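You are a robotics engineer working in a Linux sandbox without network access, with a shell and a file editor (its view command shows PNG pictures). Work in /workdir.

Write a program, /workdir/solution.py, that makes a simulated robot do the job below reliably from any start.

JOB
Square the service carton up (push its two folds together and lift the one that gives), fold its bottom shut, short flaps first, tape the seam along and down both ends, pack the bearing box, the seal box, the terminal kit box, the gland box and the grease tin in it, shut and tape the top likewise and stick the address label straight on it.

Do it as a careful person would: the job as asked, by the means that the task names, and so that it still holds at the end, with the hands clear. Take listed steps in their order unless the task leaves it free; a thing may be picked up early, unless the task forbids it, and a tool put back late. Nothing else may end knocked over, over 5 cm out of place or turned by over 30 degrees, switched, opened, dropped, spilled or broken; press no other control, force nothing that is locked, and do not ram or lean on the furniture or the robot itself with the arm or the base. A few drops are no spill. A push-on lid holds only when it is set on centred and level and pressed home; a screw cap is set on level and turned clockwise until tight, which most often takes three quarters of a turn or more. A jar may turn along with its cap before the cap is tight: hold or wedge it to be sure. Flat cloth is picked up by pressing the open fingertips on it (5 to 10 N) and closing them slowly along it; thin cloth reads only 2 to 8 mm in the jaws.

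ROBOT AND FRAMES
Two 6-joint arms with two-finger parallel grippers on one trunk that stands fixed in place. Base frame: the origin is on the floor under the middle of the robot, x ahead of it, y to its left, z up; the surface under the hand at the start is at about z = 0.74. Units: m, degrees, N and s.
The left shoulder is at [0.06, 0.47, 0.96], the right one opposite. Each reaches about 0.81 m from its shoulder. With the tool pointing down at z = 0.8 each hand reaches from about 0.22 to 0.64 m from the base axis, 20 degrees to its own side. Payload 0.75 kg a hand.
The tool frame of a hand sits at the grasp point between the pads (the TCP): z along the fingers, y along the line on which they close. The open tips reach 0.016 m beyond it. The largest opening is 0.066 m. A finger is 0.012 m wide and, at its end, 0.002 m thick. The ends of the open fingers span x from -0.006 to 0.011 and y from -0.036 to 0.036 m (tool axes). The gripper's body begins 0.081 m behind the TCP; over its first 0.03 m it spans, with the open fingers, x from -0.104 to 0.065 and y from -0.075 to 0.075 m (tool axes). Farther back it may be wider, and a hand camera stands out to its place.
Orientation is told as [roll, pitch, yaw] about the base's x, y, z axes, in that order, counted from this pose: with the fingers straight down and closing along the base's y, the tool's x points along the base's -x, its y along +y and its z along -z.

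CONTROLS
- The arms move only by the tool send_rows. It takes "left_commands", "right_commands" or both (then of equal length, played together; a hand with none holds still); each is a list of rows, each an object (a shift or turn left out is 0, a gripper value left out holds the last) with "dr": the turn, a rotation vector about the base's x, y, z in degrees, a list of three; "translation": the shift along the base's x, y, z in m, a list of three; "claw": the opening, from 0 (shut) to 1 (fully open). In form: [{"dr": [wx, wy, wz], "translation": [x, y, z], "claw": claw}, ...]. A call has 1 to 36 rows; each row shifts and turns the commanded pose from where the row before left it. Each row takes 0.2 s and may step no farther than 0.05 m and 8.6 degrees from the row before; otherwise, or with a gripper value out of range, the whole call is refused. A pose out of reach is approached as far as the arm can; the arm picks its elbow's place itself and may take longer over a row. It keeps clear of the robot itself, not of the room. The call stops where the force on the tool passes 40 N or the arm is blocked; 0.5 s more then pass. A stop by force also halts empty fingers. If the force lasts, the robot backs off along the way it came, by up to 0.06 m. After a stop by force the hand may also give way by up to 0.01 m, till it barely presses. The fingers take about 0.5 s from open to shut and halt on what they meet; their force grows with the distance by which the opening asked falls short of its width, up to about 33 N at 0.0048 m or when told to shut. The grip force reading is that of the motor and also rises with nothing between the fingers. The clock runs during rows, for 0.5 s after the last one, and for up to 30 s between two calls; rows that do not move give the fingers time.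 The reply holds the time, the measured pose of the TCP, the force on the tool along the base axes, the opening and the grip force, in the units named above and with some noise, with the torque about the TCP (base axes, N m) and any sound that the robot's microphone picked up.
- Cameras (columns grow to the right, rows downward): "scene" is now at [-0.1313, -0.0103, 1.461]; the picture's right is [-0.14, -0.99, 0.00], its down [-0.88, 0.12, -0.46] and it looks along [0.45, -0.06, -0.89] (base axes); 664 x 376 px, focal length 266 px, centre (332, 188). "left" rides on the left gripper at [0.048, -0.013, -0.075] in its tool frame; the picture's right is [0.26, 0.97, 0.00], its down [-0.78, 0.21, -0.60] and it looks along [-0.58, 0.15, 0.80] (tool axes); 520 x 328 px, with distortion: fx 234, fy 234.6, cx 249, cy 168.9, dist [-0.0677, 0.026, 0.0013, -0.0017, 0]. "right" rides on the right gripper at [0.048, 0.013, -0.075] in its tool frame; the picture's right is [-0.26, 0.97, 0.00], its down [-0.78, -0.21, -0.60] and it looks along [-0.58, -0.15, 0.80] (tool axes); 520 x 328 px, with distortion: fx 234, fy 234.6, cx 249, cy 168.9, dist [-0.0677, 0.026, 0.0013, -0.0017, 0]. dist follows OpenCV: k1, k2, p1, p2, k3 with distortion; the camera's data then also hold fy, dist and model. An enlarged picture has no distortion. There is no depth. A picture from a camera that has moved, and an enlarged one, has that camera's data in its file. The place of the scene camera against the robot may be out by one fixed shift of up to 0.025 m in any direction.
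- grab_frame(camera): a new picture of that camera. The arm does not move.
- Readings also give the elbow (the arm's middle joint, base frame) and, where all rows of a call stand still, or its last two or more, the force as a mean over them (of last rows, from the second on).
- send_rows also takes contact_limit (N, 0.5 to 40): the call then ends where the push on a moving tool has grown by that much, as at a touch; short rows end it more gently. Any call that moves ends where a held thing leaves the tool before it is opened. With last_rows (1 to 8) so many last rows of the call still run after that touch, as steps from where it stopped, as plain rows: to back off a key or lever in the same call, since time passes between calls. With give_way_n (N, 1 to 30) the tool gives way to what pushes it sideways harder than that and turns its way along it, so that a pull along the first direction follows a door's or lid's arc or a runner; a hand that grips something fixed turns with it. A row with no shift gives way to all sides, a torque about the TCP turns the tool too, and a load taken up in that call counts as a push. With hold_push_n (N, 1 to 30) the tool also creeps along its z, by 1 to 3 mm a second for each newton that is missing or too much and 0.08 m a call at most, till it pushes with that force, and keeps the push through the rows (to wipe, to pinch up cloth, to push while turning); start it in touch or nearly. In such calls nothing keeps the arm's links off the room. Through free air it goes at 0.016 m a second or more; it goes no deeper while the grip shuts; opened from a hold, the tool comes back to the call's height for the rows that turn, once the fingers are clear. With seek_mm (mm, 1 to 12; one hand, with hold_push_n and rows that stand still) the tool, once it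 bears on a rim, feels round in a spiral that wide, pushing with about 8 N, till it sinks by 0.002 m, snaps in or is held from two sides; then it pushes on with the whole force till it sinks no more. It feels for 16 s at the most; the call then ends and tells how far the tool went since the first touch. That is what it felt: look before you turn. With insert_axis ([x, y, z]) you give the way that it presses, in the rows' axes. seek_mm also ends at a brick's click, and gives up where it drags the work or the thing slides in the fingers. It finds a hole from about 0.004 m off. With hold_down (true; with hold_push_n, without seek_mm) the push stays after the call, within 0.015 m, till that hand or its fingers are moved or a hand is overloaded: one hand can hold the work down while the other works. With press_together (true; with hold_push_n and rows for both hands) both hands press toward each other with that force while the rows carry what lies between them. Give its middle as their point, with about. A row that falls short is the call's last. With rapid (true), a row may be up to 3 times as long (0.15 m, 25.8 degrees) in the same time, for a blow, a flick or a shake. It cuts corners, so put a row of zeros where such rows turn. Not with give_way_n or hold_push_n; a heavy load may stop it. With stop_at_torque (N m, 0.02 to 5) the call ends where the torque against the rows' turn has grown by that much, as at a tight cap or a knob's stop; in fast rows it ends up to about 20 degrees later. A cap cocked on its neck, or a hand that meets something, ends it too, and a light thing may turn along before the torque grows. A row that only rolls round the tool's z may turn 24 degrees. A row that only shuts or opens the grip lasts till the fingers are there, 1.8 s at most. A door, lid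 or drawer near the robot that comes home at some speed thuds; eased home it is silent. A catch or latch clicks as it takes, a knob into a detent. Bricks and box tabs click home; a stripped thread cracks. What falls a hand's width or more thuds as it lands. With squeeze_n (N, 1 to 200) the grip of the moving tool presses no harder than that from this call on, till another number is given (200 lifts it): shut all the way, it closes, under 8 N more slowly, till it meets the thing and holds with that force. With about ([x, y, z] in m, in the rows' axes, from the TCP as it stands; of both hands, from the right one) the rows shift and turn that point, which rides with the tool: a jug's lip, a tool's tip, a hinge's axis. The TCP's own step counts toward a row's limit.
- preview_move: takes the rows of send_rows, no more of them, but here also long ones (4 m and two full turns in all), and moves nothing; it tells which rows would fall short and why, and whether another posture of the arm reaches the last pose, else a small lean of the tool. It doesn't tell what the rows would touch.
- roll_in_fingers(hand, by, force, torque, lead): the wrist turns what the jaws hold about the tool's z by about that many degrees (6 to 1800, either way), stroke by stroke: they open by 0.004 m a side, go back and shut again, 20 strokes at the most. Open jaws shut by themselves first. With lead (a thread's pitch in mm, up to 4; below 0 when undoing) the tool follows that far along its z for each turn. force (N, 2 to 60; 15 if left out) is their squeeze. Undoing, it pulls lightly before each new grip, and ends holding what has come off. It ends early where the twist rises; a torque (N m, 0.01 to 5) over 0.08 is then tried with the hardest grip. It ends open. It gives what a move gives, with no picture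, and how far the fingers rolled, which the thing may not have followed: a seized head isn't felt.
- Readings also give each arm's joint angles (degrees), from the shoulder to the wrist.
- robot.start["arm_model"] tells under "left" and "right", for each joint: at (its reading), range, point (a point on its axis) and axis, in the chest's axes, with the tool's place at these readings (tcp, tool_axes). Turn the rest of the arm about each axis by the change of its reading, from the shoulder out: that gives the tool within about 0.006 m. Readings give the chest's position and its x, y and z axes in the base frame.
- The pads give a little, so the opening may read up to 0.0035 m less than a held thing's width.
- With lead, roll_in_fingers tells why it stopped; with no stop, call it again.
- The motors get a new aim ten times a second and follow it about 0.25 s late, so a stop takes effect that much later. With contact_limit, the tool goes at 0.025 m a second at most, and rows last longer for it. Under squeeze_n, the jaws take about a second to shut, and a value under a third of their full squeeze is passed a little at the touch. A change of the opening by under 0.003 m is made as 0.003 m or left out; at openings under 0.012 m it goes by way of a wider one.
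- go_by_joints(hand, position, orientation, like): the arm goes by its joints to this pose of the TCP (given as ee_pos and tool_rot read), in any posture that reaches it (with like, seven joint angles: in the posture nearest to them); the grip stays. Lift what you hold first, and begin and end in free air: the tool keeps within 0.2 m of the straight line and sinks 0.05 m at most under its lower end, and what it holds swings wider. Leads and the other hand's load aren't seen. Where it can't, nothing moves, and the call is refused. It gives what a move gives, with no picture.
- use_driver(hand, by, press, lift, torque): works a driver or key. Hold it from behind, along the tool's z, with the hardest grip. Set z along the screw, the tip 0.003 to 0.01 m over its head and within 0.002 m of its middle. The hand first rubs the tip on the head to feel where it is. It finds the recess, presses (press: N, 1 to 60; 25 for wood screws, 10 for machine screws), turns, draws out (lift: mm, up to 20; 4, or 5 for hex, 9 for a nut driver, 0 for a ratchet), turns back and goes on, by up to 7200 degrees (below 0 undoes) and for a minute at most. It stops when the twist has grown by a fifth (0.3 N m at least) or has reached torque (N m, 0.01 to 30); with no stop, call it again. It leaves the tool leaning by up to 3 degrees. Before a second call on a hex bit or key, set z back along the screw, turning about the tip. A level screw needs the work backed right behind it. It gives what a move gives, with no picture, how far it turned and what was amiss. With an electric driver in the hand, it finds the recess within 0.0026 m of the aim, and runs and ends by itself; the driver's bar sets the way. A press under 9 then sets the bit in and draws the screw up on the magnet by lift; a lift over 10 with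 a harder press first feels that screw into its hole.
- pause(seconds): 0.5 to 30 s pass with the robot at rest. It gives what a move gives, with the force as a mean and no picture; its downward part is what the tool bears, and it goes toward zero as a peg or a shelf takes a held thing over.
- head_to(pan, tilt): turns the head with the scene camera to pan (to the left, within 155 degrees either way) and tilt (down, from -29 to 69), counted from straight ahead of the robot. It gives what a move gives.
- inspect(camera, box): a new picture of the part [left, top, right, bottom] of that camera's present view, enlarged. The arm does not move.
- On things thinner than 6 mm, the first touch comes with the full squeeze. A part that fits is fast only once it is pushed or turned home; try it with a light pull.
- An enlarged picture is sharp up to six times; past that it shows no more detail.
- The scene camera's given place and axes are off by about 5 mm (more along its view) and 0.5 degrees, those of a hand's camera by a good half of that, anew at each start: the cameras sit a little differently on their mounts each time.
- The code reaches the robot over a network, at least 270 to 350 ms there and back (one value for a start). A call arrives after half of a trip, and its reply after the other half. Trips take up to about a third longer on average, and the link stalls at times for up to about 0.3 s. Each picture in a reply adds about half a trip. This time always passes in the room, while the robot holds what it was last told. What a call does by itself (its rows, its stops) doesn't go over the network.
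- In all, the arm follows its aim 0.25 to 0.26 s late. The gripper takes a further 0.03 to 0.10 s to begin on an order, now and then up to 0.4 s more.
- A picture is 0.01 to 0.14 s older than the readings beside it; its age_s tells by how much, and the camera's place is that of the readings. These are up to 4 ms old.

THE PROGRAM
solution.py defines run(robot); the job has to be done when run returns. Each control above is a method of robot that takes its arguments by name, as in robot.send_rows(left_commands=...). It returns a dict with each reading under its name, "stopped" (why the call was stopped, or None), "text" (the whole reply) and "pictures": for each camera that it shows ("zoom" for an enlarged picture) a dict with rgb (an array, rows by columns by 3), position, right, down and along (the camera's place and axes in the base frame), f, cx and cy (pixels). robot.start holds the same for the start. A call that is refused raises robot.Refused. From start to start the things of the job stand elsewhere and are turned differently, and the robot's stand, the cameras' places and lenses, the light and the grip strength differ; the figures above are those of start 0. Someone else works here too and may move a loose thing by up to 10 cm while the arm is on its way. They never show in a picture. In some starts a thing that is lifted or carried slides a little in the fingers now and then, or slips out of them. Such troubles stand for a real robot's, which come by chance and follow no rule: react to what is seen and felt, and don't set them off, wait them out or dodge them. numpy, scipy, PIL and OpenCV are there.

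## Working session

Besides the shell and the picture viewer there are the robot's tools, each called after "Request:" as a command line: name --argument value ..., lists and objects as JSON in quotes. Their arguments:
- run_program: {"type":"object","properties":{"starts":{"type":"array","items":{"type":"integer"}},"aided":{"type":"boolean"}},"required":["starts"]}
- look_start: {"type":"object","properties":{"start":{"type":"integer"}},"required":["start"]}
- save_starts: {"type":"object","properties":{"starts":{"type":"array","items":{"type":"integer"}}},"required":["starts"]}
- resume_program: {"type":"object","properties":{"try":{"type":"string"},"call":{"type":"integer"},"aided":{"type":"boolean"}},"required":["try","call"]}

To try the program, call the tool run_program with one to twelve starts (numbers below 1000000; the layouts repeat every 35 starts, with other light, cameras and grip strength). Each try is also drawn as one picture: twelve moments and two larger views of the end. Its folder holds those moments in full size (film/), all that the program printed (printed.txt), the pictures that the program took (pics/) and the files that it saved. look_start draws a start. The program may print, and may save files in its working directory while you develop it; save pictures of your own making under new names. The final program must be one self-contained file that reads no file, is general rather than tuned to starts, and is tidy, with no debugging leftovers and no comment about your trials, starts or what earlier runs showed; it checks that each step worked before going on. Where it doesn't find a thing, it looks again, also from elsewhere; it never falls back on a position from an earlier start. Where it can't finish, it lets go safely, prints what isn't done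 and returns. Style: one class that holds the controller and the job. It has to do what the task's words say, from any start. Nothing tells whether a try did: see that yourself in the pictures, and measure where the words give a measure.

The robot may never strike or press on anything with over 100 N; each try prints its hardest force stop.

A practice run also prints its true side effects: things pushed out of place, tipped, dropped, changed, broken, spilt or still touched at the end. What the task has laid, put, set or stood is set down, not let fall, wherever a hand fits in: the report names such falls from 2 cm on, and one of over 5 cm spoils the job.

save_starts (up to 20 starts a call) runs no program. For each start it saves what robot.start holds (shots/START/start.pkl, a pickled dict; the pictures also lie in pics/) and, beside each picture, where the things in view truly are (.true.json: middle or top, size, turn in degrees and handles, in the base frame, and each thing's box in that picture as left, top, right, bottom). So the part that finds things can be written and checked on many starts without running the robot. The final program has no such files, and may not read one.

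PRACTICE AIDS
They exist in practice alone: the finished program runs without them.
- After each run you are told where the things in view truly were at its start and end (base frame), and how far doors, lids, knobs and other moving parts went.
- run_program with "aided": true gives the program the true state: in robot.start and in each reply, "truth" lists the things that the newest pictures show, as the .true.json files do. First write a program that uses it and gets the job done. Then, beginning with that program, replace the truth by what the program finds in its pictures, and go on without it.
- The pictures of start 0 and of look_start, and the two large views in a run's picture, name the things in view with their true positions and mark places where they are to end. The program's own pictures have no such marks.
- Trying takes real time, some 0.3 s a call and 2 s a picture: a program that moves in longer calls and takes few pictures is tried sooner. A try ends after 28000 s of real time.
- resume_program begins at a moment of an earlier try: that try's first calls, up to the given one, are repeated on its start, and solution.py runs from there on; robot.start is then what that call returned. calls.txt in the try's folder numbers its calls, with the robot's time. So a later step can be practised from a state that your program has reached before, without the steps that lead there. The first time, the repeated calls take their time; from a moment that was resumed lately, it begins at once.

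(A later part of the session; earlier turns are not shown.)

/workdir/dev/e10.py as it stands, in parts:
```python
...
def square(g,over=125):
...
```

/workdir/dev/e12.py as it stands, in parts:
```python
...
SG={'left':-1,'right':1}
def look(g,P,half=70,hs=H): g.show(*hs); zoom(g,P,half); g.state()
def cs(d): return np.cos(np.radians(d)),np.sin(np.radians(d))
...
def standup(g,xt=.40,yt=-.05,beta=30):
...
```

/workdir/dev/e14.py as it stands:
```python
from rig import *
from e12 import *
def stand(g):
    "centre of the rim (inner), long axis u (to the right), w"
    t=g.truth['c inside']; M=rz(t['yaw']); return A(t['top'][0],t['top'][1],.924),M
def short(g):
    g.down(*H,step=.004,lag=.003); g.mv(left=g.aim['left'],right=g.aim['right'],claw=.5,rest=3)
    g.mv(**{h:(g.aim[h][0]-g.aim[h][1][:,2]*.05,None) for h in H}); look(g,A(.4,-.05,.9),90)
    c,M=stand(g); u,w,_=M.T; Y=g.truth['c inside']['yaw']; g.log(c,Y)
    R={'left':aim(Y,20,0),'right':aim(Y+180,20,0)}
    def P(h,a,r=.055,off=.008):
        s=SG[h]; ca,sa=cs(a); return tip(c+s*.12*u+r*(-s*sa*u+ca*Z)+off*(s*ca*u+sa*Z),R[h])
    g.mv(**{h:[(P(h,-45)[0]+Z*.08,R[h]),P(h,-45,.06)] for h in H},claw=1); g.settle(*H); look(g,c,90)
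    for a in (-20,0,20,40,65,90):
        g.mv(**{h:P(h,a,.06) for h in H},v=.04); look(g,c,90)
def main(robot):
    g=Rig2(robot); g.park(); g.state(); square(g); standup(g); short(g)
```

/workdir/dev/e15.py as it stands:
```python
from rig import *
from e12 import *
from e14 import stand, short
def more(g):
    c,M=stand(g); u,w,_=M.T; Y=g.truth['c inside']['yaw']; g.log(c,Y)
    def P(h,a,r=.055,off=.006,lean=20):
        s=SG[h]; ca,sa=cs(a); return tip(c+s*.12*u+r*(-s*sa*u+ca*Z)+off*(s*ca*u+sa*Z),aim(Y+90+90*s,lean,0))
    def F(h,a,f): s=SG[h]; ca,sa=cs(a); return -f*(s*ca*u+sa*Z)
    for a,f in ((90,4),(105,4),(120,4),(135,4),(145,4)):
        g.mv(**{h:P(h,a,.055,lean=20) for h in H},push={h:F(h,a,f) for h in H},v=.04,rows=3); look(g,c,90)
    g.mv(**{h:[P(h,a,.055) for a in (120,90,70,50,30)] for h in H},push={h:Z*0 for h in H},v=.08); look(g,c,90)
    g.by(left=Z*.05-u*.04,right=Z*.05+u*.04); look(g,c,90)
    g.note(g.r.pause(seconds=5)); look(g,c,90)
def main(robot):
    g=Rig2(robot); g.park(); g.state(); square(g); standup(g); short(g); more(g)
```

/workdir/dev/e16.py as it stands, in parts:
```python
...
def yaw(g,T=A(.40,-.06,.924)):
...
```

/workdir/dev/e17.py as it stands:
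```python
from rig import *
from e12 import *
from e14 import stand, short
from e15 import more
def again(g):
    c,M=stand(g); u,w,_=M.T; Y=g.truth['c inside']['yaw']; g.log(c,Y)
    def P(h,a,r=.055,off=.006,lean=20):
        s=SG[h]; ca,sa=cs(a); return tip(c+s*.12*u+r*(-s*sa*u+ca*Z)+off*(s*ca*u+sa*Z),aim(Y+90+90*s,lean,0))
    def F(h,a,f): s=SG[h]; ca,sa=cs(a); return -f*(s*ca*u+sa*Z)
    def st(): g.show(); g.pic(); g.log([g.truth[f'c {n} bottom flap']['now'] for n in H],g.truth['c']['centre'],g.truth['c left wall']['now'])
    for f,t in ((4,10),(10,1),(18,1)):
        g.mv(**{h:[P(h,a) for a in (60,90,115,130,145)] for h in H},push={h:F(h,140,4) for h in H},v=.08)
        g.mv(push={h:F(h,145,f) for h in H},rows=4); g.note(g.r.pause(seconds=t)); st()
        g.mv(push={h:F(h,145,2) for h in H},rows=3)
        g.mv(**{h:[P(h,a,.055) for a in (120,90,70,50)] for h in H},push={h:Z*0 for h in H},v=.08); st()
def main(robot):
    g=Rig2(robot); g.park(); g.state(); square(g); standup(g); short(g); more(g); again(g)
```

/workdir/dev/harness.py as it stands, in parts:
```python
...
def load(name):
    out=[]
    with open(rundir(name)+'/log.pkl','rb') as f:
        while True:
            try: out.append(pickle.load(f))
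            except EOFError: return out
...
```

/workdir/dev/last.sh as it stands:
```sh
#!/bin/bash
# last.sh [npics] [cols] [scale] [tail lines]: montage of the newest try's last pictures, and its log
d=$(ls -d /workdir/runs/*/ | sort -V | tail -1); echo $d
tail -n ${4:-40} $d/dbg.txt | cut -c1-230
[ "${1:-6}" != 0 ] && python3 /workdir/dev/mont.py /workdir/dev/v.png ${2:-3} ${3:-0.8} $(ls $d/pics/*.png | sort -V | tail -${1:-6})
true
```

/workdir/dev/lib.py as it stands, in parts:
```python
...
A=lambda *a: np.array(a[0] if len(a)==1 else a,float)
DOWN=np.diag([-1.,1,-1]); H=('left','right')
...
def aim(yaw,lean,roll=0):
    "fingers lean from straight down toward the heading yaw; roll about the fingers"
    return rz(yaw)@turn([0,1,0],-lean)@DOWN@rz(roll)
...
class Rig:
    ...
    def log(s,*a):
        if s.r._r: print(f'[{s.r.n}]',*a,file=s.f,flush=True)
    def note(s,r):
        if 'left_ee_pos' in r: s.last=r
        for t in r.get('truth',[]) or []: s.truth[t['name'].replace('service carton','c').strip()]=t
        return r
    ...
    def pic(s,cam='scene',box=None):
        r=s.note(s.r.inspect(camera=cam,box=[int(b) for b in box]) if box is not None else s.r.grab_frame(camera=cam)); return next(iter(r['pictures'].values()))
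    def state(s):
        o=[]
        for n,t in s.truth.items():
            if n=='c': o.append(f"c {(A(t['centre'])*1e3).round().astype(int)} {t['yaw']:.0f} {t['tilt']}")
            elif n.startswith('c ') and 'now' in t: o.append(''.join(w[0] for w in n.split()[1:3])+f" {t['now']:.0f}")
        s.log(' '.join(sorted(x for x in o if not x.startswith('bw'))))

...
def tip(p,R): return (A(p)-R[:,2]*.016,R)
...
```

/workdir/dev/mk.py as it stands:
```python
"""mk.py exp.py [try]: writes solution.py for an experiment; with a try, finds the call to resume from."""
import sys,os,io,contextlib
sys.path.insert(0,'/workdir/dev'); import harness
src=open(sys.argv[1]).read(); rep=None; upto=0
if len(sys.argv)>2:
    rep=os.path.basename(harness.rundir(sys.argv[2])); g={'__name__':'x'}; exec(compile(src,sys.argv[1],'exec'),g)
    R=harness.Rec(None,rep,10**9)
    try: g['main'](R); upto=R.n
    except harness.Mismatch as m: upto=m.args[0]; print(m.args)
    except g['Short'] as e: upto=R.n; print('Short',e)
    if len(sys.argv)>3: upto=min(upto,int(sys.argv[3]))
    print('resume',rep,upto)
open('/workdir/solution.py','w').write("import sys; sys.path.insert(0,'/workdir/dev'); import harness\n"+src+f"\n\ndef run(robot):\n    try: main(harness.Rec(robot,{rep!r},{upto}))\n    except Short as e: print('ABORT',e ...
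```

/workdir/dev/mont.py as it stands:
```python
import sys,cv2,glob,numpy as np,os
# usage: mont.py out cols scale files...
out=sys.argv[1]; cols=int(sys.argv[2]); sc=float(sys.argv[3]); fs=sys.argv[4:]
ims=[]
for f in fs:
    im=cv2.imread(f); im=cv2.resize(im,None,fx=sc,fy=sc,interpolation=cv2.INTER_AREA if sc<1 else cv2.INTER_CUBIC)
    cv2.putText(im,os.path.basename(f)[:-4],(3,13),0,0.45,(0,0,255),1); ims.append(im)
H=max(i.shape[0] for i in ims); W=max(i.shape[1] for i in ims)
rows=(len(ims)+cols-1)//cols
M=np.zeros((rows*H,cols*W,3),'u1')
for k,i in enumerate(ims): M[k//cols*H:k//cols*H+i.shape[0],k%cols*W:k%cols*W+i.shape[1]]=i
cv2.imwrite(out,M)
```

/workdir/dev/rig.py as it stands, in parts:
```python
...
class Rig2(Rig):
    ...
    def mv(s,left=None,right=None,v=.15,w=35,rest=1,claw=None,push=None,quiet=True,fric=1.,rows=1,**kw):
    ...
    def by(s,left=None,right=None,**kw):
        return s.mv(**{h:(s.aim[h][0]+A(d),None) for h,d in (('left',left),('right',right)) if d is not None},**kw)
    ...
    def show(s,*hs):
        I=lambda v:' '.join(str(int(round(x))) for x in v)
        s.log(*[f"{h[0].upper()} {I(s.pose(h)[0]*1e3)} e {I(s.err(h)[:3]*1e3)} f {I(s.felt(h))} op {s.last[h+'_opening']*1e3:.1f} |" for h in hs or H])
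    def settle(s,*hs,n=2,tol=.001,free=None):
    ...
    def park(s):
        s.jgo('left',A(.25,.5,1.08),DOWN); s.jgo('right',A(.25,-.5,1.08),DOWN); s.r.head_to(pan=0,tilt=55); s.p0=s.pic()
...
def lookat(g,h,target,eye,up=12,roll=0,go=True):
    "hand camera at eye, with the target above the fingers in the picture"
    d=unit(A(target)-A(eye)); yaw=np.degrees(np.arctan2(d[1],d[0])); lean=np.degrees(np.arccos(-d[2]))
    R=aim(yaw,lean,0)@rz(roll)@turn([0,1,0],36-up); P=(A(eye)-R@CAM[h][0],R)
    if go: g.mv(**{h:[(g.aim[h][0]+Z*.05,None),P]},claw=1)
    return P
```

```bash
cd /workdir
cat > dev/e18.py <<'E'
from rig import *
from e12 import *
from e14 import stand, short
from e15 import more
from e17 import again
from e16 import yaw
def long(g):
    c,M=stand(g); u,w,_=M.T; Y=g.truth['c inside']['yaw']; g.log(c,Y); c=c+Z*.003
    def P(h,a,r=.06,off=.005,lean=45):
        s=-SG[h]; ca,sa=cs(a); return tip(c+s*.087*w+r*(-s*sa*w+ca*Z)+off*(s*ca*w+sa*Z),aim(Y-90*s,lean,0))
    def F(h,a,f): s=-SG[h]; ca,sa=cs(a); return -f*(s*ca*w+sa*Z)
    g.mv(**{h:[(P(h,-35)[0]+Z*.06-w*SG[h]*.03,P(h,0)[1]),P(h,-25)] for h in H},claw=1); g.settle(*H)
    for a,f in ((0,0),(20,2),(45,3),(70,3),(90,4)):
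        g.mv(**{h:P(h,a) for h in H},push={h:F(h,a,f) for h in H},v=.04,rows=3); look(g,c,90)
    g.note(g.r.pause(seconds=8))
    g.mv(**{h:[P(h,a) for a in (70,50,30,10)] for h in H},push={h:Z*0 for h in H},v=.08); look(g,c,90)
def upto(g):
    g.park(); g.state(); square(g); standup(g); short(g); more(g); again(g); g.by(left=A(0,.04,.07),right=A(0,-.04,.07)); yaw(g)
def main(robot):
    g=Rig2(robot); upto(g); long(g)
E
python3 dev/mk.py dev/e18.py 043
```

```text
(132, 'end of log')
resume 043_start21 132
```

Request:
resume_program --try "043_start21" --call 132 --aided true

```text
start 21: the program ran to its end; ended at 291 s after 36 calls; force stops 0; side effects: none; picture: runs/044_start21/film.png
truly, at the start (base frame, m): service carton middle [0.44, 0.035, 0.742], turned -90.0 degrees; bearing box middle [0.418, 0.226, 0.757], turned -71.0 degrees; service carton inside top [0.395, 0.035, 0.828], turned -90.0 degrees; seal box middle [0.474, 0.336, 0.752], turned 170.0 degrees; terminal kit box middle [0.316, 0.41, 0.758], turned 76.0 degrees; gland box middle [0.322, 0.205, 0.756], turned 61.0 degrees; grease tin middle [0.32, -0.32, 0.758], turned -90.0 degrees; address label middle [0.59, 0.28, 0.815], turned -90.0 degrees; service carton front bottom flap middle [0.346, 0.035, 0.742], turned to 0.0 degrees (shut 90.0, open 0.0); service carton left bottom flap middle [0.35, 0.07, 0.749], turned to 0.0 degrees (shut 90.0, open 0.0); service carton back bottom flap middle [0.346, -0.135, 0.752], turned to 0.0 degrees (shut 90.0, open 0.0); service carton left wall middle [0.44, 0.07, 0.749], turned to 2.0 degrees (shut 90.0, open 0.0); service carton back wall middle [0.44, -0.135, 0.752], turned to 178.0 degrees (shut 90.0, open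 0.0); label feeder middle [0.616, 0.28, 0.777], turned -90.0 degrees; service carton left top flap middle [0.53, 0.07, 0.749], turned to 0.0 degrees (shut 90.0, open 0.0); service carton front top flap middle [0.534, 0.035, 0.742], turned to 0.0 degrees (shut 90.0, open 0.0)
truly, at the end (base frame, m): service carton middle [0.405, -0.075, 0.876], turned 0.0 degrees; bearing box middle [0.415, 0.231, 0.757], turned -72.0 degrees; service carton inside top [0.405, 0.012, 0.921], turned 0.0 degrees; seal box middle [0.474, 0.336, 0.752], turned 170.0 degrees; terminal kit box middle [0.316, 0.41, 0.758], turned 76.0 degrees; gland box middle [0.322, 0.207, 0.756], turned 63.0 degrees; grease tin middle [0.32, -0.32, 0.758], turned -90.0 degrees; address label middle [0.59, 0.28, 0.815], turned -90.0 degrees; service carton back bottom flap middle [0.411, 0.07, 0.959], turned to 42.8 degrees (shut 90.0, open 0.0); service carton front bottom flap middle [0.405, -0.072, 0.97], turned to 3.3 degrees (shut 90.0, open 0.0); service carton right bottom flap middle [0.487, 0.014, 0.921], turned to 92.6 degrees (shut 90.0, open 0.0); service carton left bottom flap middle [0.329, 0.01, 0.922], turned to 91.2 degrees (shut 90.0, open 0.0); service carton back wall middle [0.411, 0.099, 0.876], turned to 92.3 degrees (shut 90.0, open 0.0); service carton right wall middle [0.53, 0.013, 0.876], turned to 87.7 degrees (shut 90.0, open 0.0); service carton left wall middle [0.286, 0.012, 0.876], turned to 87.7 degrees (shut 90.0, open 0.0); service carton front top flap middle [0.405, -0.075, 0.783], turned to -0.8 degrees (shut 90.0, open 0.0)
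truly, parts that move: service carton front bottom flap turns from 90 (shut) to 0 (open) degrees: 0 at the start, -2.7 to 15 on the way, 3.3 at the end; service carton left bottom flap turns from 90 (shut) to 0 (open) degrees: 0 at the start, 0 to 149.9 on the way, 91.2 at the end; service carton back bottom flap turns from 90 (shut) to 0 (open) degrees: 0 at the start, -1.5 to 78.9 on the way, 42.8 at the end; service carton left wall turns from 90 (shut) to 0 (open) degrees: 2 at the start, 2 to 90.6 on the way, 87.7 at the end; service carton back wall turns from 90 (shut) to 0 (open) degrees: 178 at the start, 89.4 to 178 on the way, 92.3 at the end; service carton left top flap turns from 90 (shut) to 0 (open) degrees: 0 at the start, 0 to 0 on the way, 0 at the end; service carton front top flap turns from 90 (shut) to 0 (open) degrees: 0 at the start, -1.8 to 1.6 on the way, -0.8 at the end; service carton right bottom flap turns from 90 (shut) to 0 (open) degrees: 86.5 at the start, 86.5 to 151.6 on the way, 92.6 at the end
```

```bash
cd /workdir; dev/last.sh 6 3 0.7 13
```

```text
/workdir/runs/044_start21/
[152] [ 0.41  -0.059  0.924] 0.0
[156] L 409 42 998 e -1 -2 -1 f -1 2 1 op 65.9 | R 410 -162 997 e 1 1 -2 f 1 0 1 op 65.9 |
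[157] bb -1 bt 0 c [ 410 -146  876] 0 90 fb 1 ft 1 lb 91 lt 0 lw 88 rb 92 rt -0 rw 88
[158] L 420 30 994 e 10 6 -2 f -2 -4 0 op 65.9 | R 418 -149 994 e 8 -8 -2 f -1 5 -1 op 65.9 |
[159] bb 11 bt 0 c [ 408 -142  876] -1 90 fb 10 ft 1 lb 91 lt 0 lw 88 rb 92 rt -0 rw 88
[160] L 427 13 978 e 17 13 -6 f -2 -7 -1 op 65.9 | R 423 -133 979 e 13 -14 -5 f -2 8 -1 op 65.9 |
[161] bb 45 bt 0 c [ 407 -125  876] -2 90 fb 15 ft -1 lb 91 lt 0 lw 88 rb 92 rt -0 rw 88
[162] L 407 -19 959 e -3 -3 -5 f -1 2 -1 op 65.9 | R 407 -100 957 e -3 2 -6 f 1 1 0 op 65.9 |
[163] bb 64 bt 0 c [402 -83 876] -1 90 fb 4 ft -2 lb 91 lt 0 lw 88 rb 92 rt -0 rw 88
[164] L 407 -24 939 e -3 -3 -5 f -1 3 -2 op 65.9 | R 408 -99 931 e -2 -2 -12 f 0 0 2 op 65.9 |
[165] bb 77 bt 0 c [402 -81 876] -1 90 fb 3 ft -2 lb 91 lt 0 lw 88 rb 92 rt -0 rw 88
[167] L 411 31 997 e 1 -3 -1 f 0 1 1 op 65.9 | R 412 -149 997 e 2 3 -2 f -1 -2 2 op 65.9 |
[168] bb 43 bt 0 c [405 -75 876] 0 90 fb 3 ft -1 lb 91 lt 0 lw 88 rb 93 rt -0 rw 88
```

View /workdir/dev/v.png

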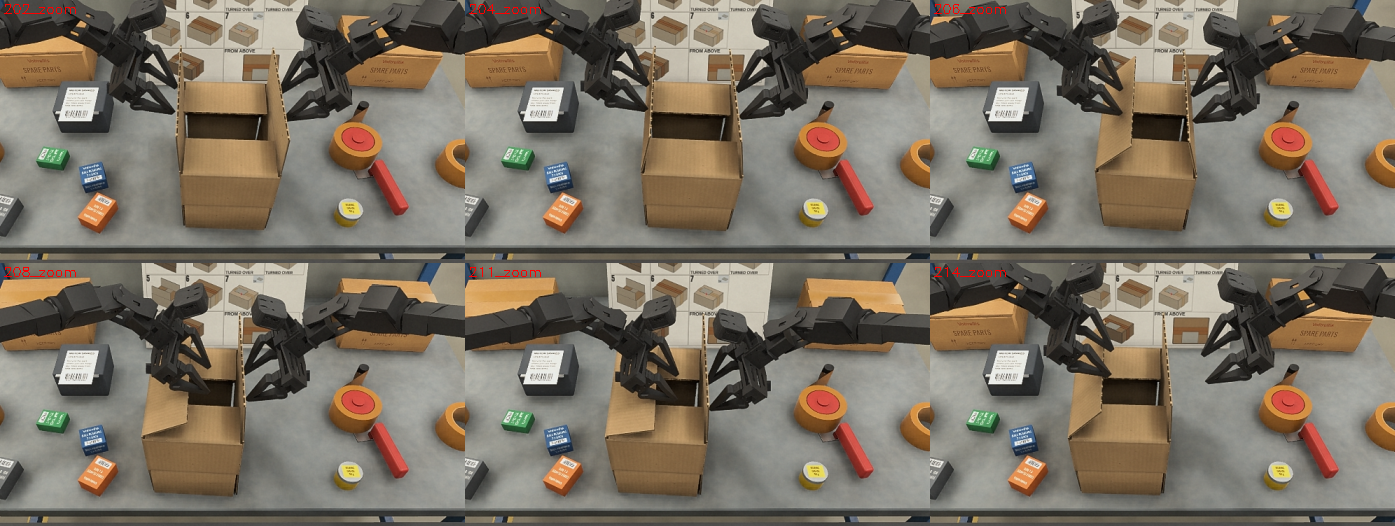

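```bash
cd /workdir
cat > dev/e19.py <<'E'
from rig import *
from e12 import *
from e14 import stand
from e18 import upto
def long(g):
    c,M=stand(g); u,w,_=M.T; Y=g.truth['c inside']['yaw']; g.log(c,Y); c=c+Z*.003
    def P(h,a,r=.066,off=.004,lean=45):
        s=-SG[h]; ca,sa=cs(a); return tip(c+s*.087*w+r*(-s*sa*w+ca*Z)+off*(s*ca*w+sa*Z),aim(Y-90*s,lean,0))
    def F(h,a,f): s=-SG[h]; ca,sa=cs(a); return -f*(s*ca*w+sa*Z)
    L,R=H; B=lambda o:P(R,0,.025,o)
    g.mv(left=[(P(L,-35)[0]+Z*.06+w*.03,P(L,0)[1]),P(L,-20)],right=[(P(R,-35)[0]+Z*.06-w*.03,P(R,0)[1]),B(.025)],claw=1); g.settle(*H)
    g.mv(left=P(L,0),right=B(.003),v=.05)
    for a,f in ((15,6),(30,6),(50,5),(70,4),(90,5)):
        g.mv(left=P(L,a),push={L:F(L,a,f),R:F(R,0,f*cs(a)[0])},v=.04,rows=3); look(g,c,90)
    g.mv(left=P(L,90,off=.002),right=P(R,0,off=.012),push={L:-Z*12,R:Z*0},rows=3); g.mv(right=P(R,0)); look(g,c,90)
    for a,f in ((15,6),(30,6),(50,5),(70,4),(90,6)):
        g.mv(right=P(R,a),push={R:F(R,a,f),L:F(L,0,f*cs(a)[0])-Z*12},v=.04,rows=3); look(g,c,90)
    g.note(g.r.pause(seconds=5))
    g.mv(**{h:[P(h,a) for a in (70,50,30,10)] for h in H},push={h:Z*0 for h in H},v=.08); look(g,c,90)
def main(robot):
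    g=Rig2(robot); upto(g); long(g)
E
python3 dev/mk.py dev/e19.py 044
```

```text
(152, 'send_rows', 'send_rows')
resume 044_start21 152
```

Request:
resume_program --try "044_start21" --call 152 --aided true

```text
start 21: the program ran to its end; ended at 305 s after 29 calls; force stops 0; side effects: none; picture: runs/045_start21/film.png
truly, at the start (base frame, m): service carton middle [0.44, 0.035, 0.742], turned -90.0 degrees; bearing box middle [0.418, 0.226, 0.757], turned -71.0 degrees; service carton inside top [0.395, 0.035, 0.828], turned -90.0 degrees; seal box middle [0.474, 0.336, 0.752], turned 170.0 degrees; terminal kit box middle [0.316, 0.41, 0.758], turned 76.0 degrees; gland box middle [0.322, 0.205, 0.756], turned 61.0 degrees; grease tin middle [0.32, -0.32, 0.758], turned -90.0 degrees; address label middle [0.59, 0.28, 0.815], turned -90.0 degrees; service carton front bottom flap middle [0.346, 0.035, 0.742], turned to 0.0 degrees (shut 90.0, open 0.0); service carton left bottom flap middle [0.35, 0.07, 0.749], turned to 0.0 degrees (shut 90.0, open 0.0); service carton back bottom flap middle [0.346, -0.135, 0.752], turned to 0.0 degrees (shut 90.0, open 0.0); service carton left wall middle [0.44, 0.07, 0.749], turned to 2.0 degrees (shut 90.0, open 0.0); service carton back wall middle [0.44, -0.135, 0.752], turned to 178.0 degrees (shut 90.0, open 0.0); label feeder middle [0.616, 0.28, 0.777], turned -90.0 degrees; service carton left top flap middle [0.53, 0.07, 0.749], turned to 0.0 degrees (shut 90.0, open 0.0); service carton front top flap middle [0.534, 0.035, 0.742], turned to 0.0 degrees (shut 90.0, open 0.0)
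truly, at the end (base frame, m): service carton middle [0.415, -0.071, 0.876], turned 1.0 degrees; bearing box middle [0.415, 0.231, 0.757], turned -72.0 degrees; service carton inside top [0.413, 0.016, 0.921], turned 1.0 degrees; seal box middle [0.474, 0.336, 0.752], turned 170.0 degrees; terminal kit box middle [0.316, 0.41, 0.758], turned 76.0 degrees; gland box middle [0.322, 0.207, 0.756], turned 63.0 degrees; grease tin middle [0.32, -0.32, 0.758], turned -90.0 degrees; address label middle [0.59, 0.28, 0.815], turned -90.0 degrees; service carton back bottom flap middle [0.419, 0.069, 0.953], turned to 53.5 degrees (shut 90.0, open 0.0); service carton front bottom flap middle [0.415, -0.069, 0.97], turned to 1.4 degrees (shut 90.0, open 0.0); service carton left bottom flap middle [0.338, 0.013, 0.918], turned to 96.4 degrees (shut 90.0, open 0.0); service carton right bottom flap middle [0.496, 0.02, 0.918], turned to 96.7 degrees (shut 90.0, open 0.0); service carton back wall middle [0.418, 0.103, 0.876], turned to 92.3 degrees (shut 90.0, open 0.0); service carton left wall middle [0.295, 0.014, 0.876], turned to 87.7 degrees (shut 90.0, open 0.0); service carton right wall middle [0.538, 0.019, 0.876], turned to 87.7 degrees (shut 90.0, open 0.0); service carton front top flap middle [0.415, -0.072, 0.783], turned to -1.5 degrees (shut 90.0, open 0.0)
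truly, parts that move: service carton front bottom flap turns from 90 (shut) to 0 (open) degrees: 0 at the start, -2.7 to 8.2 on the way, 1.4 at the end; service carton left bottom flap turns from 90 (shut) to 0 (open) degrees: 0 at the start, 0 to 106.1 on the way, 96.4 at the end; service carton back bottom flap turns from 90 (shut) to 0 (open) degrees: 0 at the start, -1.4 to 90.4 on the way, 53.5 at the end; service carton left wall turns from 90 (shut) to 0 (open) degrees: 2 at the start, 2 to 90 on the way, 87.7 at the end; service carton back wall turns from 90 (shut) to 0 (open) degrees: 178 at the start, 90 to 178 on the way, 92.3 at the end; service carton left top flap turns from 90 (shut) to 0 (open) degrees: 0 at the start, 0 to 0 on the way, 0 at the end; service carton front top flap turns from 90 (shut) to 0 (open) degrees: 0 at the start, -4.1 to 1.6 on the way, -1.5 at the end; service carton right bottom flap turns from 90 (shut) to 0 (open) degrees: 92.5 at the start, 92.4 to 96.8 on the way, 96.7 at the end
```

```bash
cd /workdir; dev/last.sh 8 4 0.7 25
```

```text
/workdir/runs/045_start21/
[152] [ 0.41  -0.059  0.924] 0.0
[156] L 412 27 1000 e 2 1 -3 f -2 -3 0 op 65.9 | R 412 -160 964 e 2 1 1 f -1 5 0 op 65.9 |
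[157] bb 12 bt 0 c [ 410 -144  876] 0 90 fb 3 ft 1 lb 91 lt 0 lw 88 rb 92 rt -0 rw 88
[158] L 419 17 992 e 9 7 -6 f -3 -6 -2 op 65.9 | R 412 -159 964 e 2 1 1 f -1 4 0 op 65.9 |
[159] bb 21 bt 0 c [ 410 -145  876] 0 90 fb 4 ft 1 lb 91 lt 0 lw 88 rb 92 rt -0 rw 88
[160] L 419 -2 980 e 9 6 -4 f -2 -4 -3 op 65.9 | R 412 -160 964 e 2 0 1 f -1 3 1 op 65.9 |
[161] bb 43 bt 0 c [ 410 -145  876] 0 90 fb 4 ft 1 lb 91 lt 0 lw 88 rb 92 rt -0 rw 88
[162] L 418 -16 962 e 8 6 -3 f -1 -4 -4 op 65.9 | R 413 -160 964 e 3 0 0 f -1 1 1 op 65.9 |
[163] bb 69 bt 0 c [ 410 -145  876] 0 90 fb 3 ft 1 lb 91 lt 0 lw 88 rb 92 rt -0 rw 88
[164] L 409 -29 943 e -1 -2 0 f -1 2 -5 op 65.9 | R 413 -161 963 e 3 -1 0 f -1 0 1 op 65.9 |
[165] bb 90 bt 0 c [ 410 -145  876] 0 90 fb 2 ft 1 lb 91 lt 0 lw 88 rb 92 rt -0 rw 88
[167] L 409 -29 942 e -1 -3 2 f 0 1 -13 op 65.9 | R 409 -163 1003 e -1 -2 -1 f 0 1 1 op 65.9 |
[168] bb 90 bt 0 c [ 410 -145  876] 0 90 fb 2 ft 1 lb 91 lt 0 lw 88 rb 92 rt -0 rw 88
[169] L 399 -37 941 e -11 -10 1 f 0 1 -11 op 65.9 | R 406 -140 1000 e -4 4 -3 f 0 3 1 op 65.9 |
[170] bb 90 bt 10 c [ 411 -129  876] 0 90 fb 5 ft 1 lb 91 lt 0 lw 88 rb 92 rt -0 rw 88
[171] L 398 -36 937 e -12 -10 -4 f 0 1 -10 op 65.8 | R 410 -129 992 e 0 -1 -5 f -1 5 -1 op 65.9 |
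[172] bb 90 bt 14 c [ 410 -121  876] -1 91 fb 8 ft 1 lb 91 lt 0 lw 88 rb 93 rt -0 rw 88
[173] L 401 -30 925 e -9 -3 -16 f 0 1 -6 op 65.9 | R 408 -111 977 e -2 -1 -7 f 1 4 -1 op 65.9 |
[174] bb 90 bt 14 c [413 -94 876] 1 91 fb 2 ft -2 lb 100 lt 0 lw 88 rb 95 rt -0 rw 88
[175] L 401 -28 918 e -9 -2 -23 f -1 3 -4 op 65.9 | R 409 -100 956 e -1 -3 -8 f 0 2 0 op 65.9 |
[176] bb 90 bt 14 c [413 -84 876] 1 90 fb 2 ft -2 lb 104 lt 0 lw 88 rb 95 rt -0 rw 88
[177] L 402 -26 914 e -8 1 -26 f -1 3 -3 op 65.9 | R 408 -94 929 e -2 -3 -13 f 0 0 0 op 65.9 |
[178] bb 90 bt 14 c [413 -78 876] 1 91 fb 2 ft -4 lb 106 lt 0 lw 88 rb 97 rt -0 rw 88
[180] L 412 33 1003 e 2 1 -1 f 1 -2 0 op 65.9 | R 413 -151 1005 e 3 -1 1 f 1 2 0 op 65.9 |
[181] bb 54 bt 14 c [415 -71 876] 1 90 fb 1 ft -2 lb 96 lt 0 lw 88 rb 97 rt -0 rw 88
```

View /workdir/dev/v.png

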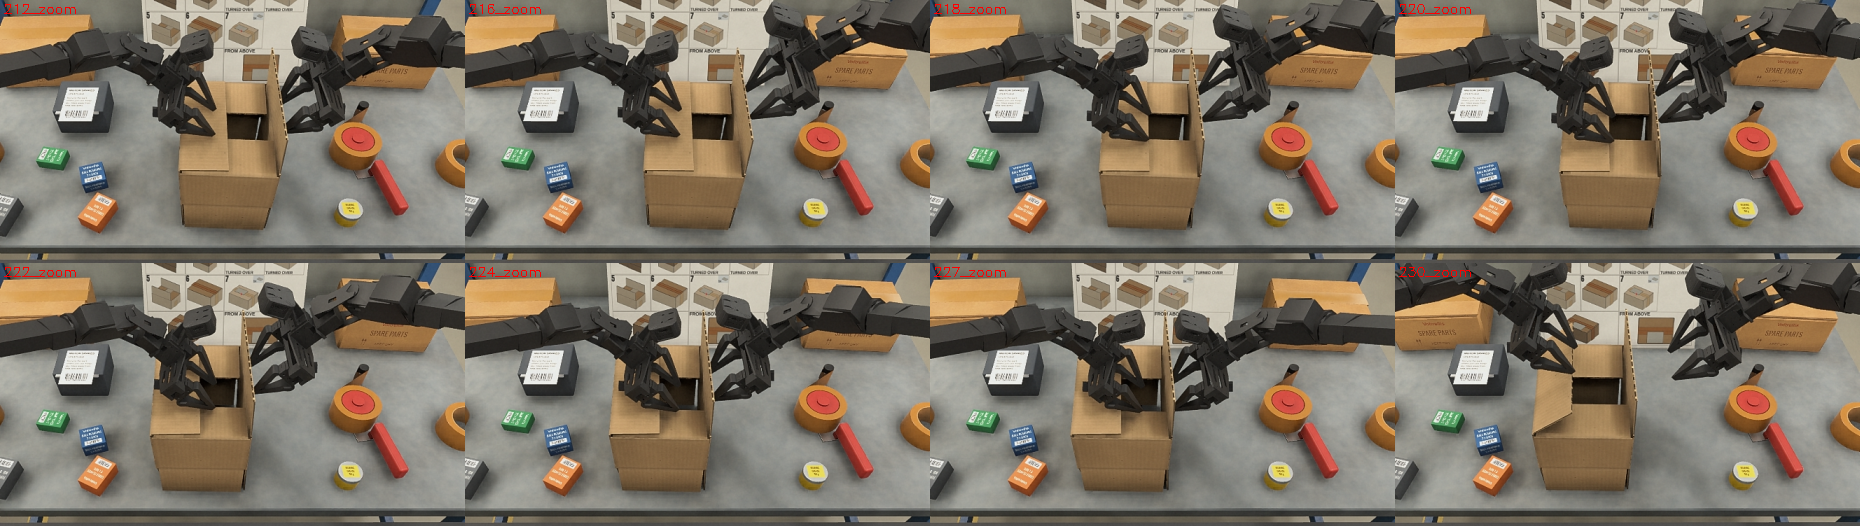

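```bash
cd /workdir
cat > dev/e19.py <<'E'
from rig import *
from e12 import *
from e14 import stand
from e18 import upto
def long(g):
    c,M=stand(g); u,w,_=M.T; Y=g.truth['c inside']['yaw']; g.log(c,Y); c=c+Z*.003
    def P(h,a,r=.066,off=.004,lean=45):
        s=-SG[h]; ca,sa=cs(a); return tip(c+s*.087*w+r*(-s*sa*w+ca*Z)+off*(s*ca*w+sa*Z),aim(Y-90*s,lean,0))
    def F(h,a,f): s=-SG[h]; ca,sa=cs(a); return -f*(s*ca*w+sa*Z)
    L,R=H; B=lambda o:P(R,0,.025,o)
    g.mv(left=[(P(L,-35)[0]+Z*.06+w*.03,P(L,0)[1]),P(L,-20)],right=[(P(R,-35)[0]+Z*.06-w*.03,P(R,0)[1]),B(.025)],claw=1); g.settle(*H)
    g.mv(left=P(L,0),right=B(.003),v=.05)
    for a,f in ((15,6),(30,6),(50,5),(70,4),(90,5)):
        g.mv(left=P(L,a),push={L:F(L,a,f),R:F(R,0,f*cs(a)[0])},v=.04,rows=3); look(g,c,90)
    g.mv(left=[P(L,70),P(L,40),P(L,0,.04,.02),P(L,0,-.012,.02)],right=[P(R,0,.025,.015),P(R,0,off=.012)],push={L:Z*0,R:Z*0})
    g.mv(left=P(L,0,-.012,.003),right=P(R,0),v=.05); look(g,c,90)
    for a,f in ((15,6),(30,6),(50,5),(70,4),(90,5)):
        g.mv(right=P(R,a),push={R:F(R,a,f),L:F(L,0,f*cs(a)[0])},v=.04,rows=3); look(g,c,90)
    g.mv(left=[P(L,0,-.012,.03),P(L,0,.1,.04)],right=[P(R,70),P(R,40),P(R,0,.1,.04)],push={L:Z*0,R:Z*0},v=.1); look(g,c,90)
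def hold(g,at_=-.0,lean=45):
    c,M=stand(g); u,w,_=M.T; Y=g.truth['c inside']['yaw']; c=c+Z*.005; R=aim(Y,lean,0)
    g.mv(left=[tip(c+u*at_+Z*.08+w*.08,aim(Y-30,lean,0)),tip(c+u*at_+Z*.07,R)],claw=1); g.settle('left')
    g.mv(left=tip(c+u*at_,R),push={'left':-Z*10},v=.05); look(g,c,90)
def main(robot):
    g=Rig2(robot); upto(g); long(g); g.mv(right=(A(.35,-.35,1.05),DOWN)); hold(g)
E
python3 dev/mk.py dev/e19.py 045
```

```text
(165, 'send_rows', 'send_rows')
resume 045_start21 165
```

Request:
resume_program --try "045_start21" --call 165 --aided true

```text
start 21: the program ran to its end; ended at 316 s after 20 calls; force stops 1, the hardest at 40 N; side effects: sp carton back bottom is still touched; sp carton front bottom is still touched; picture: runs/046_start21/film.png
truly, at the start (base frame, m): service carton middle [0.44, 0.035, 0.742], turned -90.0 degrees; bearing box middle [0.418, 0.226, 0.757], turned -71.0 degrees; service carton inside top [0.395, 0.035, 0.828], turned -90.0 degrees; seal box middle [0.474, 0.336, 0.752], turned 170.0 degrees; terminal kit box middle [0.316, 0.41, 0.758], turned 76.0 degrees; gland box middle [0.322, 0.205, 0.756], turned 61.0 degrees; grease tin middle [0.32, -0.32, 0.758], turned -90.0 degrees; address label middle [0.59, 0.28, 0.815], turned -90.0 degrees; service carton front bottom flap middle [0.346, 0.035, 0.742], turned to 0.0 degrees (shut 90.0, open 0.0); service carton left bottom flap middle [0.35, 0.07, 0.749], turned to 0.0 degrees (shut 90.0, open 0.0); service carton back bottom flap middle [0.346, -0.135, 0.752], turned to 0.0 degrees (shut 90.0, open 0.0); service carton left wall middle [0.44, 0.07, 0.749], turned to 2.0 degrees (shut 90.0, open 0.0); service carton back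 wall middle [0.44, -0.135, 0.752], turned to 178.0 degrees (shut 90.0, open 0.0); label feeder middle [0.616, 0.28, 0.777], turned -90.0 degrees; service carton left top flap middle [0.53, 0.07, 0.749], turned to 0.0 degrees (shut 90.0, open 0.0); service carton front top flap middle [0.534, 0.035, 0.742], turned to 0.0 degrees (shut 90.0, open 0.0)
truly, at the end (base frame, m): service carton middle [0.401, -0.165, 0.876], turned -6.0 degrees; bearing box middle [0.415, 0.231, 0.757], turned -72.0 degrees; service carton inside top [0.41, -0.078, 0.921], turned -6.0 degrees; seal box middle [0.474, 0.336, 0.752], turned 170.0 degrees; terminal kit box middle [0.316, 0.41, 0.758], turned 76.0 degrees; gland box middle [0.322, 0.207, 0.756], turned 63.0 degrees; grease tin middle [0.32, -0.32, 0.758], turned -90.0 degrees; address label middle [0.59, 0.28, 0.815], turned -90.0 degrees; service carton back bottom flap middle [0.418, -0.029, 0.949], turned to 59.9 degrees (shut 90.0, open 0.0); service carton front bottom flap middle [0.406, -0.123, 0.937], turned to 77.3 degrees (shut 90.0, open 0.0); service carton left bottom flap middle [0.333, -0.07, 0.922], turned to 91.2 degrees (shut 90.0, open 0.0); service carton back wall middle [0.422, 0.008, 0.876], turned to 90.6 degrees (shut 90.0, open 0.0); service carton right bottom flap middle [0.49, -0.087, 0.921], turned to 92.4 degrees (shut 90.0, open 0.0); service carton left wall middle [0.29, -0.065, 0.876], turned to 89.4 degrees (shut 90.0, open 0.0); service carton right wall middle [0.532, -0.092, 0.876], turned to 89.4 degrees (shut 90.0, open 0.0); service carton back top flap middle [0.422, 0.009, 0.783], turned to -2.0 degrees (shut 90.0, open 0.0)
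truly, parts that move: service carton front bottom flap turns from 90 (shut) to 0 (open) degrees: 0 at the start, 0 to 90.3 on the way, 77.3 at the end; service carton left bottom flap turns from 90 (shut) to 0 (open) degrees: 0 at the start, 0 to 91.3 on the way, 91.2 at the end; service carton back bottom flap turns from 90 (shut) to 0 (open) degrees: 0 at the start, -1.4 to 90.3 on the way, 59.9 at the end; service carton left wall turns from 90 (shut) to 0 (open) degrees: 2 at the start, 2 to 89.4 on the way, 89.4 at the end; service carton back wall turns from 90 (shut) to 0 (open) degrees: 178 at the start, 90.6 to 178 on the way, 90.6 at the end; service carton left top flap turns from 90 (shut) to 0 (open) degrees: 0 at the start, 0 to 0 on the way, 0 at the end; service carton front top flap turns from 90 (shut) to 0 (open) degrees: 0 at the start, -0.3 to 1.4 on the way, -0.3 at the end; service carton right bottom flap turns from 90 (shut) to 0 (open) degrees: 92.4 at the start, 92.4 to 92.4 on the way, 92.4 at the end
ABORT stopped
```

```bash
cd /workdir; dev/last.sh 8 4 0.7 17
```

```text
/workdir/runs/046_start21/
[164] L 409 -29 943 e -1 -2 0 f -1 2 -5 op 65.9 | R 413 -161 963 e 3 -1 0 f -1 0 1 op 65.9 |
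[165] bb 90 bt 0 c [ 410 -145  876] 0 90 fb 2 ft 1 lb 91 lt 0 lw 88 rb 92 rt -0 rw 88
[167] L 411 43 924 e 1 0 -3 f -2 2 1 op 65.9 | R 411 -162 1004 e 1 0 -1 f 0 0 0 op 65.9 |
[168] bb 50 bt 1 c [ 410 -144  876] -1 90 fb 1 ft 1 lb 91 lt 0 lw 88 rb 92 rt -0 rw 88
[169] L 412 42 923 e 2 0 -3 f -2 -3 3 op 65.9 | R 411 -146 1002 e 1 -2 -1 f 0 6 -1 op 65.9 |
[170] bb 50 bt -0 c [ 410 -144  879] -1 91 fb 13 ft 1 lb 91 lt 0 lw 88 rb 92 rt -0 rw 88
[171] L 415 45 924 e 5 2 -3 f -2 -4 2 op 65.9 | R 415 -134 993 e 5 -7 -4 f -1 7 -2 op 65.9 |
[172] bb 50 bt 1 c [ 410 -142  879] -1 91 fb 26 ft 1 lb 91 lt 0 lw 88 rb 92 rt -0 rw 88
[173] L 415 45 924 e 5 3 -3 f -2 -3 1 op 65.9 | R 415 -118 980 e 5 -9 -4 f 1 8 -4 op 65.9 |
[174] bb 50 bt 3 c [ 409 -141  876] -1 90 fb 48 ft 1 lb 91 lt 0 lw 88 rb 92 rt -0 rw 88
[175] L 416 46 923 e 6 4 -3 f -2 -2 2 op 65.9 | R 416 -106 960 e 6 -9 -4 f 1 6 -4 op 65.9 |
[176] bb 50 bt 3 c [ 409 -140  876] -1 90 fb 78 ft 1 lb 91 lt 0 lw 88 rb 92 rt -0 rw 88
[177] L 420 50 923 e 10 8 -3 f -2 -2 1 op 65.9 | R 417 -99 951 e 7 -7 9 f 3 8 -12 op 65.9 |
[178] bb 50 bt 6 c [ 409 -136  876] -1 90 fb 90 ft 1 lb 91 lt 0 lw 88 rb 92 rt -0 rw 88
[179] L 413 79 1037 e 3 0 -1 f -1 0 0 op 65.9 | R 411 -199 1039 e 1 -2 1 f 1 2 -1 op 65.9 |
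[180] bb 49 bt 6 c [ 406 -140  876] -1 90 fb 48 ft -0 lb 91 lt 0 lw 88 rb 92 rt -0 rw 88
[185] STOPPED stopped in row 8 (left hand): the force on the tool passed its limit at 40 N (the readings are from after the stop); the
```

View /workdir/dev/v.png

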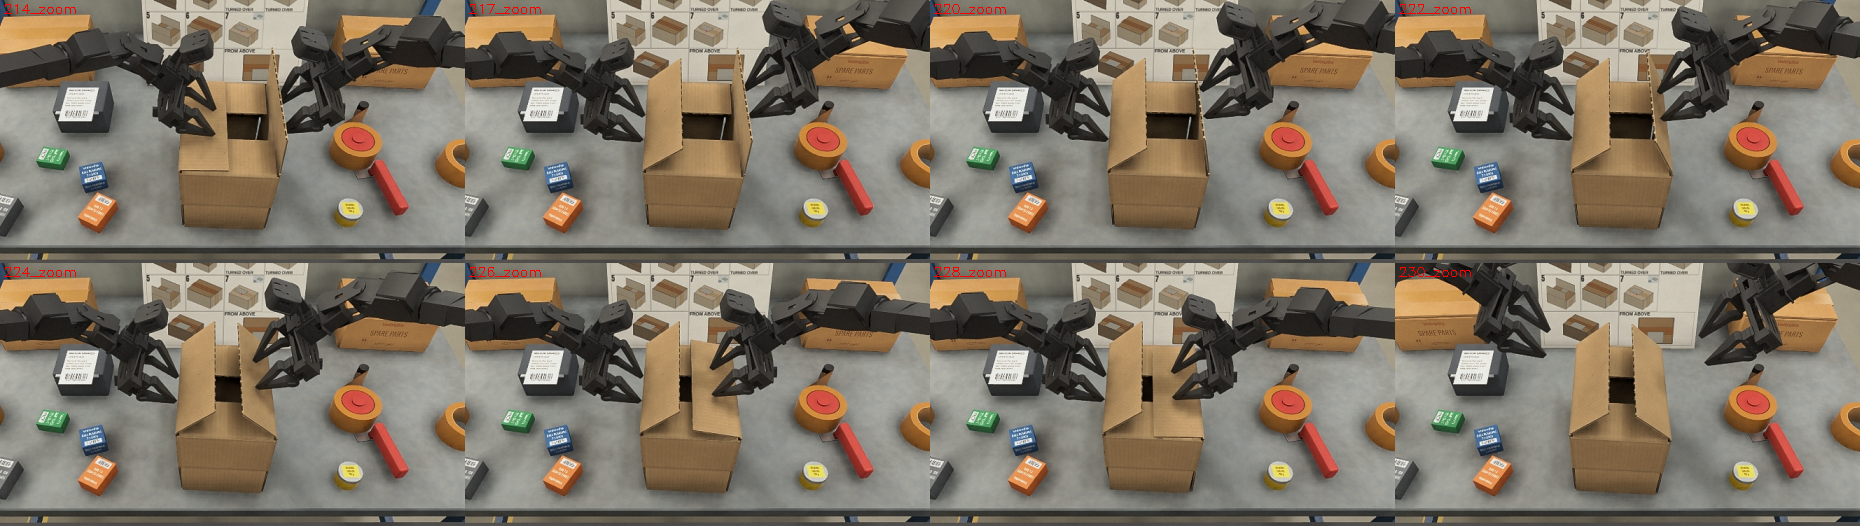

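```bash
cd /workdir; ls runs/046_start21/film; python3 dev/mont.py dev/v.png 2 1.0 $(ls runs/046_start21/film/*.png | tail -2); python3 - <<'E'
import sys; sys.path.insert(0,'dev'); import harness
L=harness.load('046')
for e in L[-3:]: print(e[2]['text'][:900]); print()
E
```

```text
00_259s.png
01_259s.png
02_273s.png
03_273s.png
04_273s.png
05_288s.png
06_288s.png
07_306s.png
08_306s.png
09_306s.png
10_316s.png
11_316s.png
t: 311.6
left_ee_pos: [0.3973, -0.0523, 1.0155]
left_tool_rot: [-0.3, -45.4, -0.4]
left_ft_force: [-0.9, 6.6, -5.2]
left_moment: [-0.24, -0.16, -0.14]
left_opening: 0.0659
left_gripper_force: 0.0
left_joint angles: [69.4, 46.0, 0.0, 38.2, -42.4, 79.2, 70.8]
left_elbow: [0.1501, 0.2289, 1.1258]
right_ee_pos: [0.3511, -0.3506, 1.0516]
right_tool_rot: [-0.3, 0.3, -0.1]
right_ft_force: [-3.1, -1.8, -1.8]
right_moment: [0.12, -0.1, 0.04]
right_opening: 0.0659
right_gripper_force: 0.1
right_joint angles: [22.4, -8.2, 0.0, 100.9, -0.1, 87.7, 22.4]
right_elbow: [0.0751, -0.464, 1.2649]
left joints allow a turn about the tool's z of: [240.0, -100.0]
chest position: [0.0001, -0.0, 0.96]
chest axes: [[1.0, 0.0, 0.0], [0.0, 1.0, 0.0], [0.0, 0.0, 1.0]]
head pan, tilt: [-0.1, 54.9]

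t: 312.8
left_ee_pos: [0.3964, -0.0508, 1.0039]
left_tool_rot: [0.9, -44.9, -1.2]
left_ft_force: [1.0, -3.6, 4.2]
left_moment: [0.2, 0.08, 0.21]
left_opening: 0.0659
left_gripper_force: 0.0
left_joint angles: [69.4, 46.0, 0.0, 40.2, -42.3, 78.5, 71.5]
left_elbow: [0.1502, 0.2289, 1.1249]
right_ee_pos: [0.3512, -0.3506, 1.0517]
right_tool_rot: [-0.3, 0.3, -0.1]
right_ft_force: [-3.1, -1.5, -2.5]
right_moment: [0.13, -0.11, 0.03]
right_opening: 0.0659
right_gripper_force: 0.0
right_joint angles: [22.4, -8.2, 0.0, 100.9, -0.1, 87.7, 22.4]
right_elbow: [0.0751, -0.464, 1.2649]
left joints allow a turn about the tool's z of: [240.0, -100.0]
chest position: [0.0001, -0.0, 0.96]
chest axes: [[1.0, 0.0, 0.0], [0.0, 1.0, 0.0], [0.0, 0.0, 1.0]]
head pan, tilt: [-0.1, 54.9]

t: 315.5
left_ee_pos: [0.3958, -0.0558, 0.9622]
left_tool_rot: [-4.5, -47.2, 4.2]
left_ft_force: [-1.3, -0.8, 2.5]
left_moment: [-0.01, 0.12, 0.16]
left_opening: 0.0658
left_gripper_force: 0.1
left_joint angles: [70.0, 45.5, 0.0, 50.3, -46.5, 70.1, 83.2]
left_elbow: [0.1468, 0.23, 1.1281]
right_ee_pos: [0.3513, -0.3508, 1.0518]
right_tool_rot: [-0.3, 0.3, -0.1]
right_ft_force: [-1.6, -2.0, -1.8]
right_moment: [0.16, -0.24, 0.0]
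right_opening: 0.0659
right_gripper_force: 0.1
right_joint angles: [22.4, -8.2, 0.0, 100.8, -0.1, 87.7, 22.4]
right_elbow: [0.0751, -0.464, 1.2649]
left joints allow a turn about the tool's z of: [250.0, -90.0]
chest position: [0.0, -0.0, 0.96]
chest axes: [[1.0, 0.0, 0.0001], [0.0, 1.0, 0.0], [-0.0001, 0.0, 1.0]]
head pan, tilt: [-0.1, 54.9]
stops so far: 1, the hardest at 40 N
stopped in row 8 (left hand): the force on the tool passed its limit at 40 N (the read
```

View /workdir/dev/v.png

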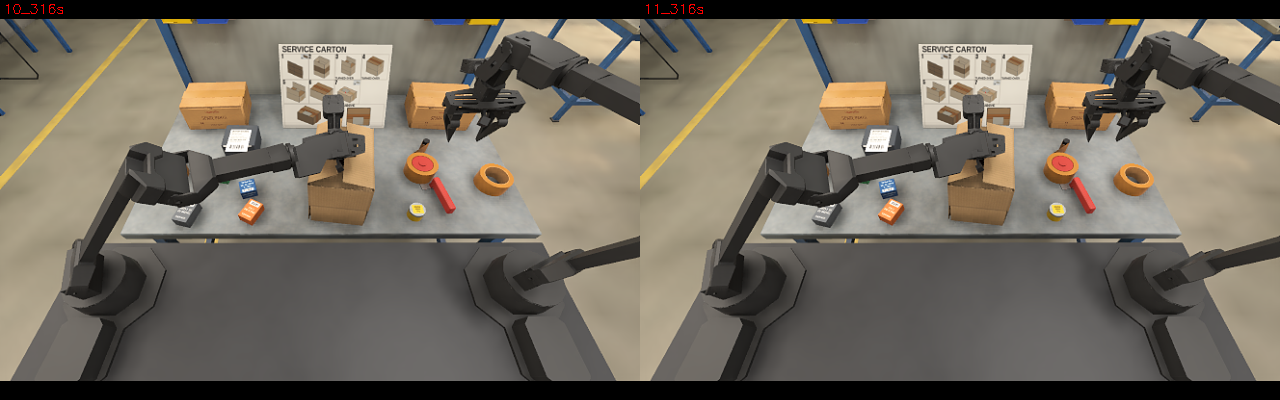

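```bash
cd /workdir; cat > dev/e20.py <<'E'
from rig import *
from e12 import *
from e14 import stand
from e18 import upto
from e19 import long
def hold(g,at_=-.0,lean=45):
    c,M=stand(g); u,w,_=M.T; Y=g.truth['c inside']['yaw']; c=c+Z*.005; R=aim(Y,lean,0)
    g.mv(left=[tip(c+u*at_+Z*.08+w*.08,aim(Y-30,lean,0)),tip(c+u*at_+Z*.07,R)],claw=1); g.settle('left')
    g.r.head_to(pan=0,tilt=55)
    lookat(g,'right',c+Z*.03,A(.5,-.22,1.0))
    for z in (.055,.045,.035,.025,.015,.005,0):
        g.mv(left=tip(c+u*at_+Z*z,R),push={'left':-Z*(10-z*150)},v=.05); g.show('left'); g.pic('right'); g.state()
def main(robot):
    g=Rig2(robot); upto(g); long(g); g.mv(right=(A(.35,-.35,1.05),DOWN)); hold(g)
E
python3 dev/mk.py dev/e20.py 046
```

```text
(184, 'head_to', 'send_rows')
resume 046_start21 184
```

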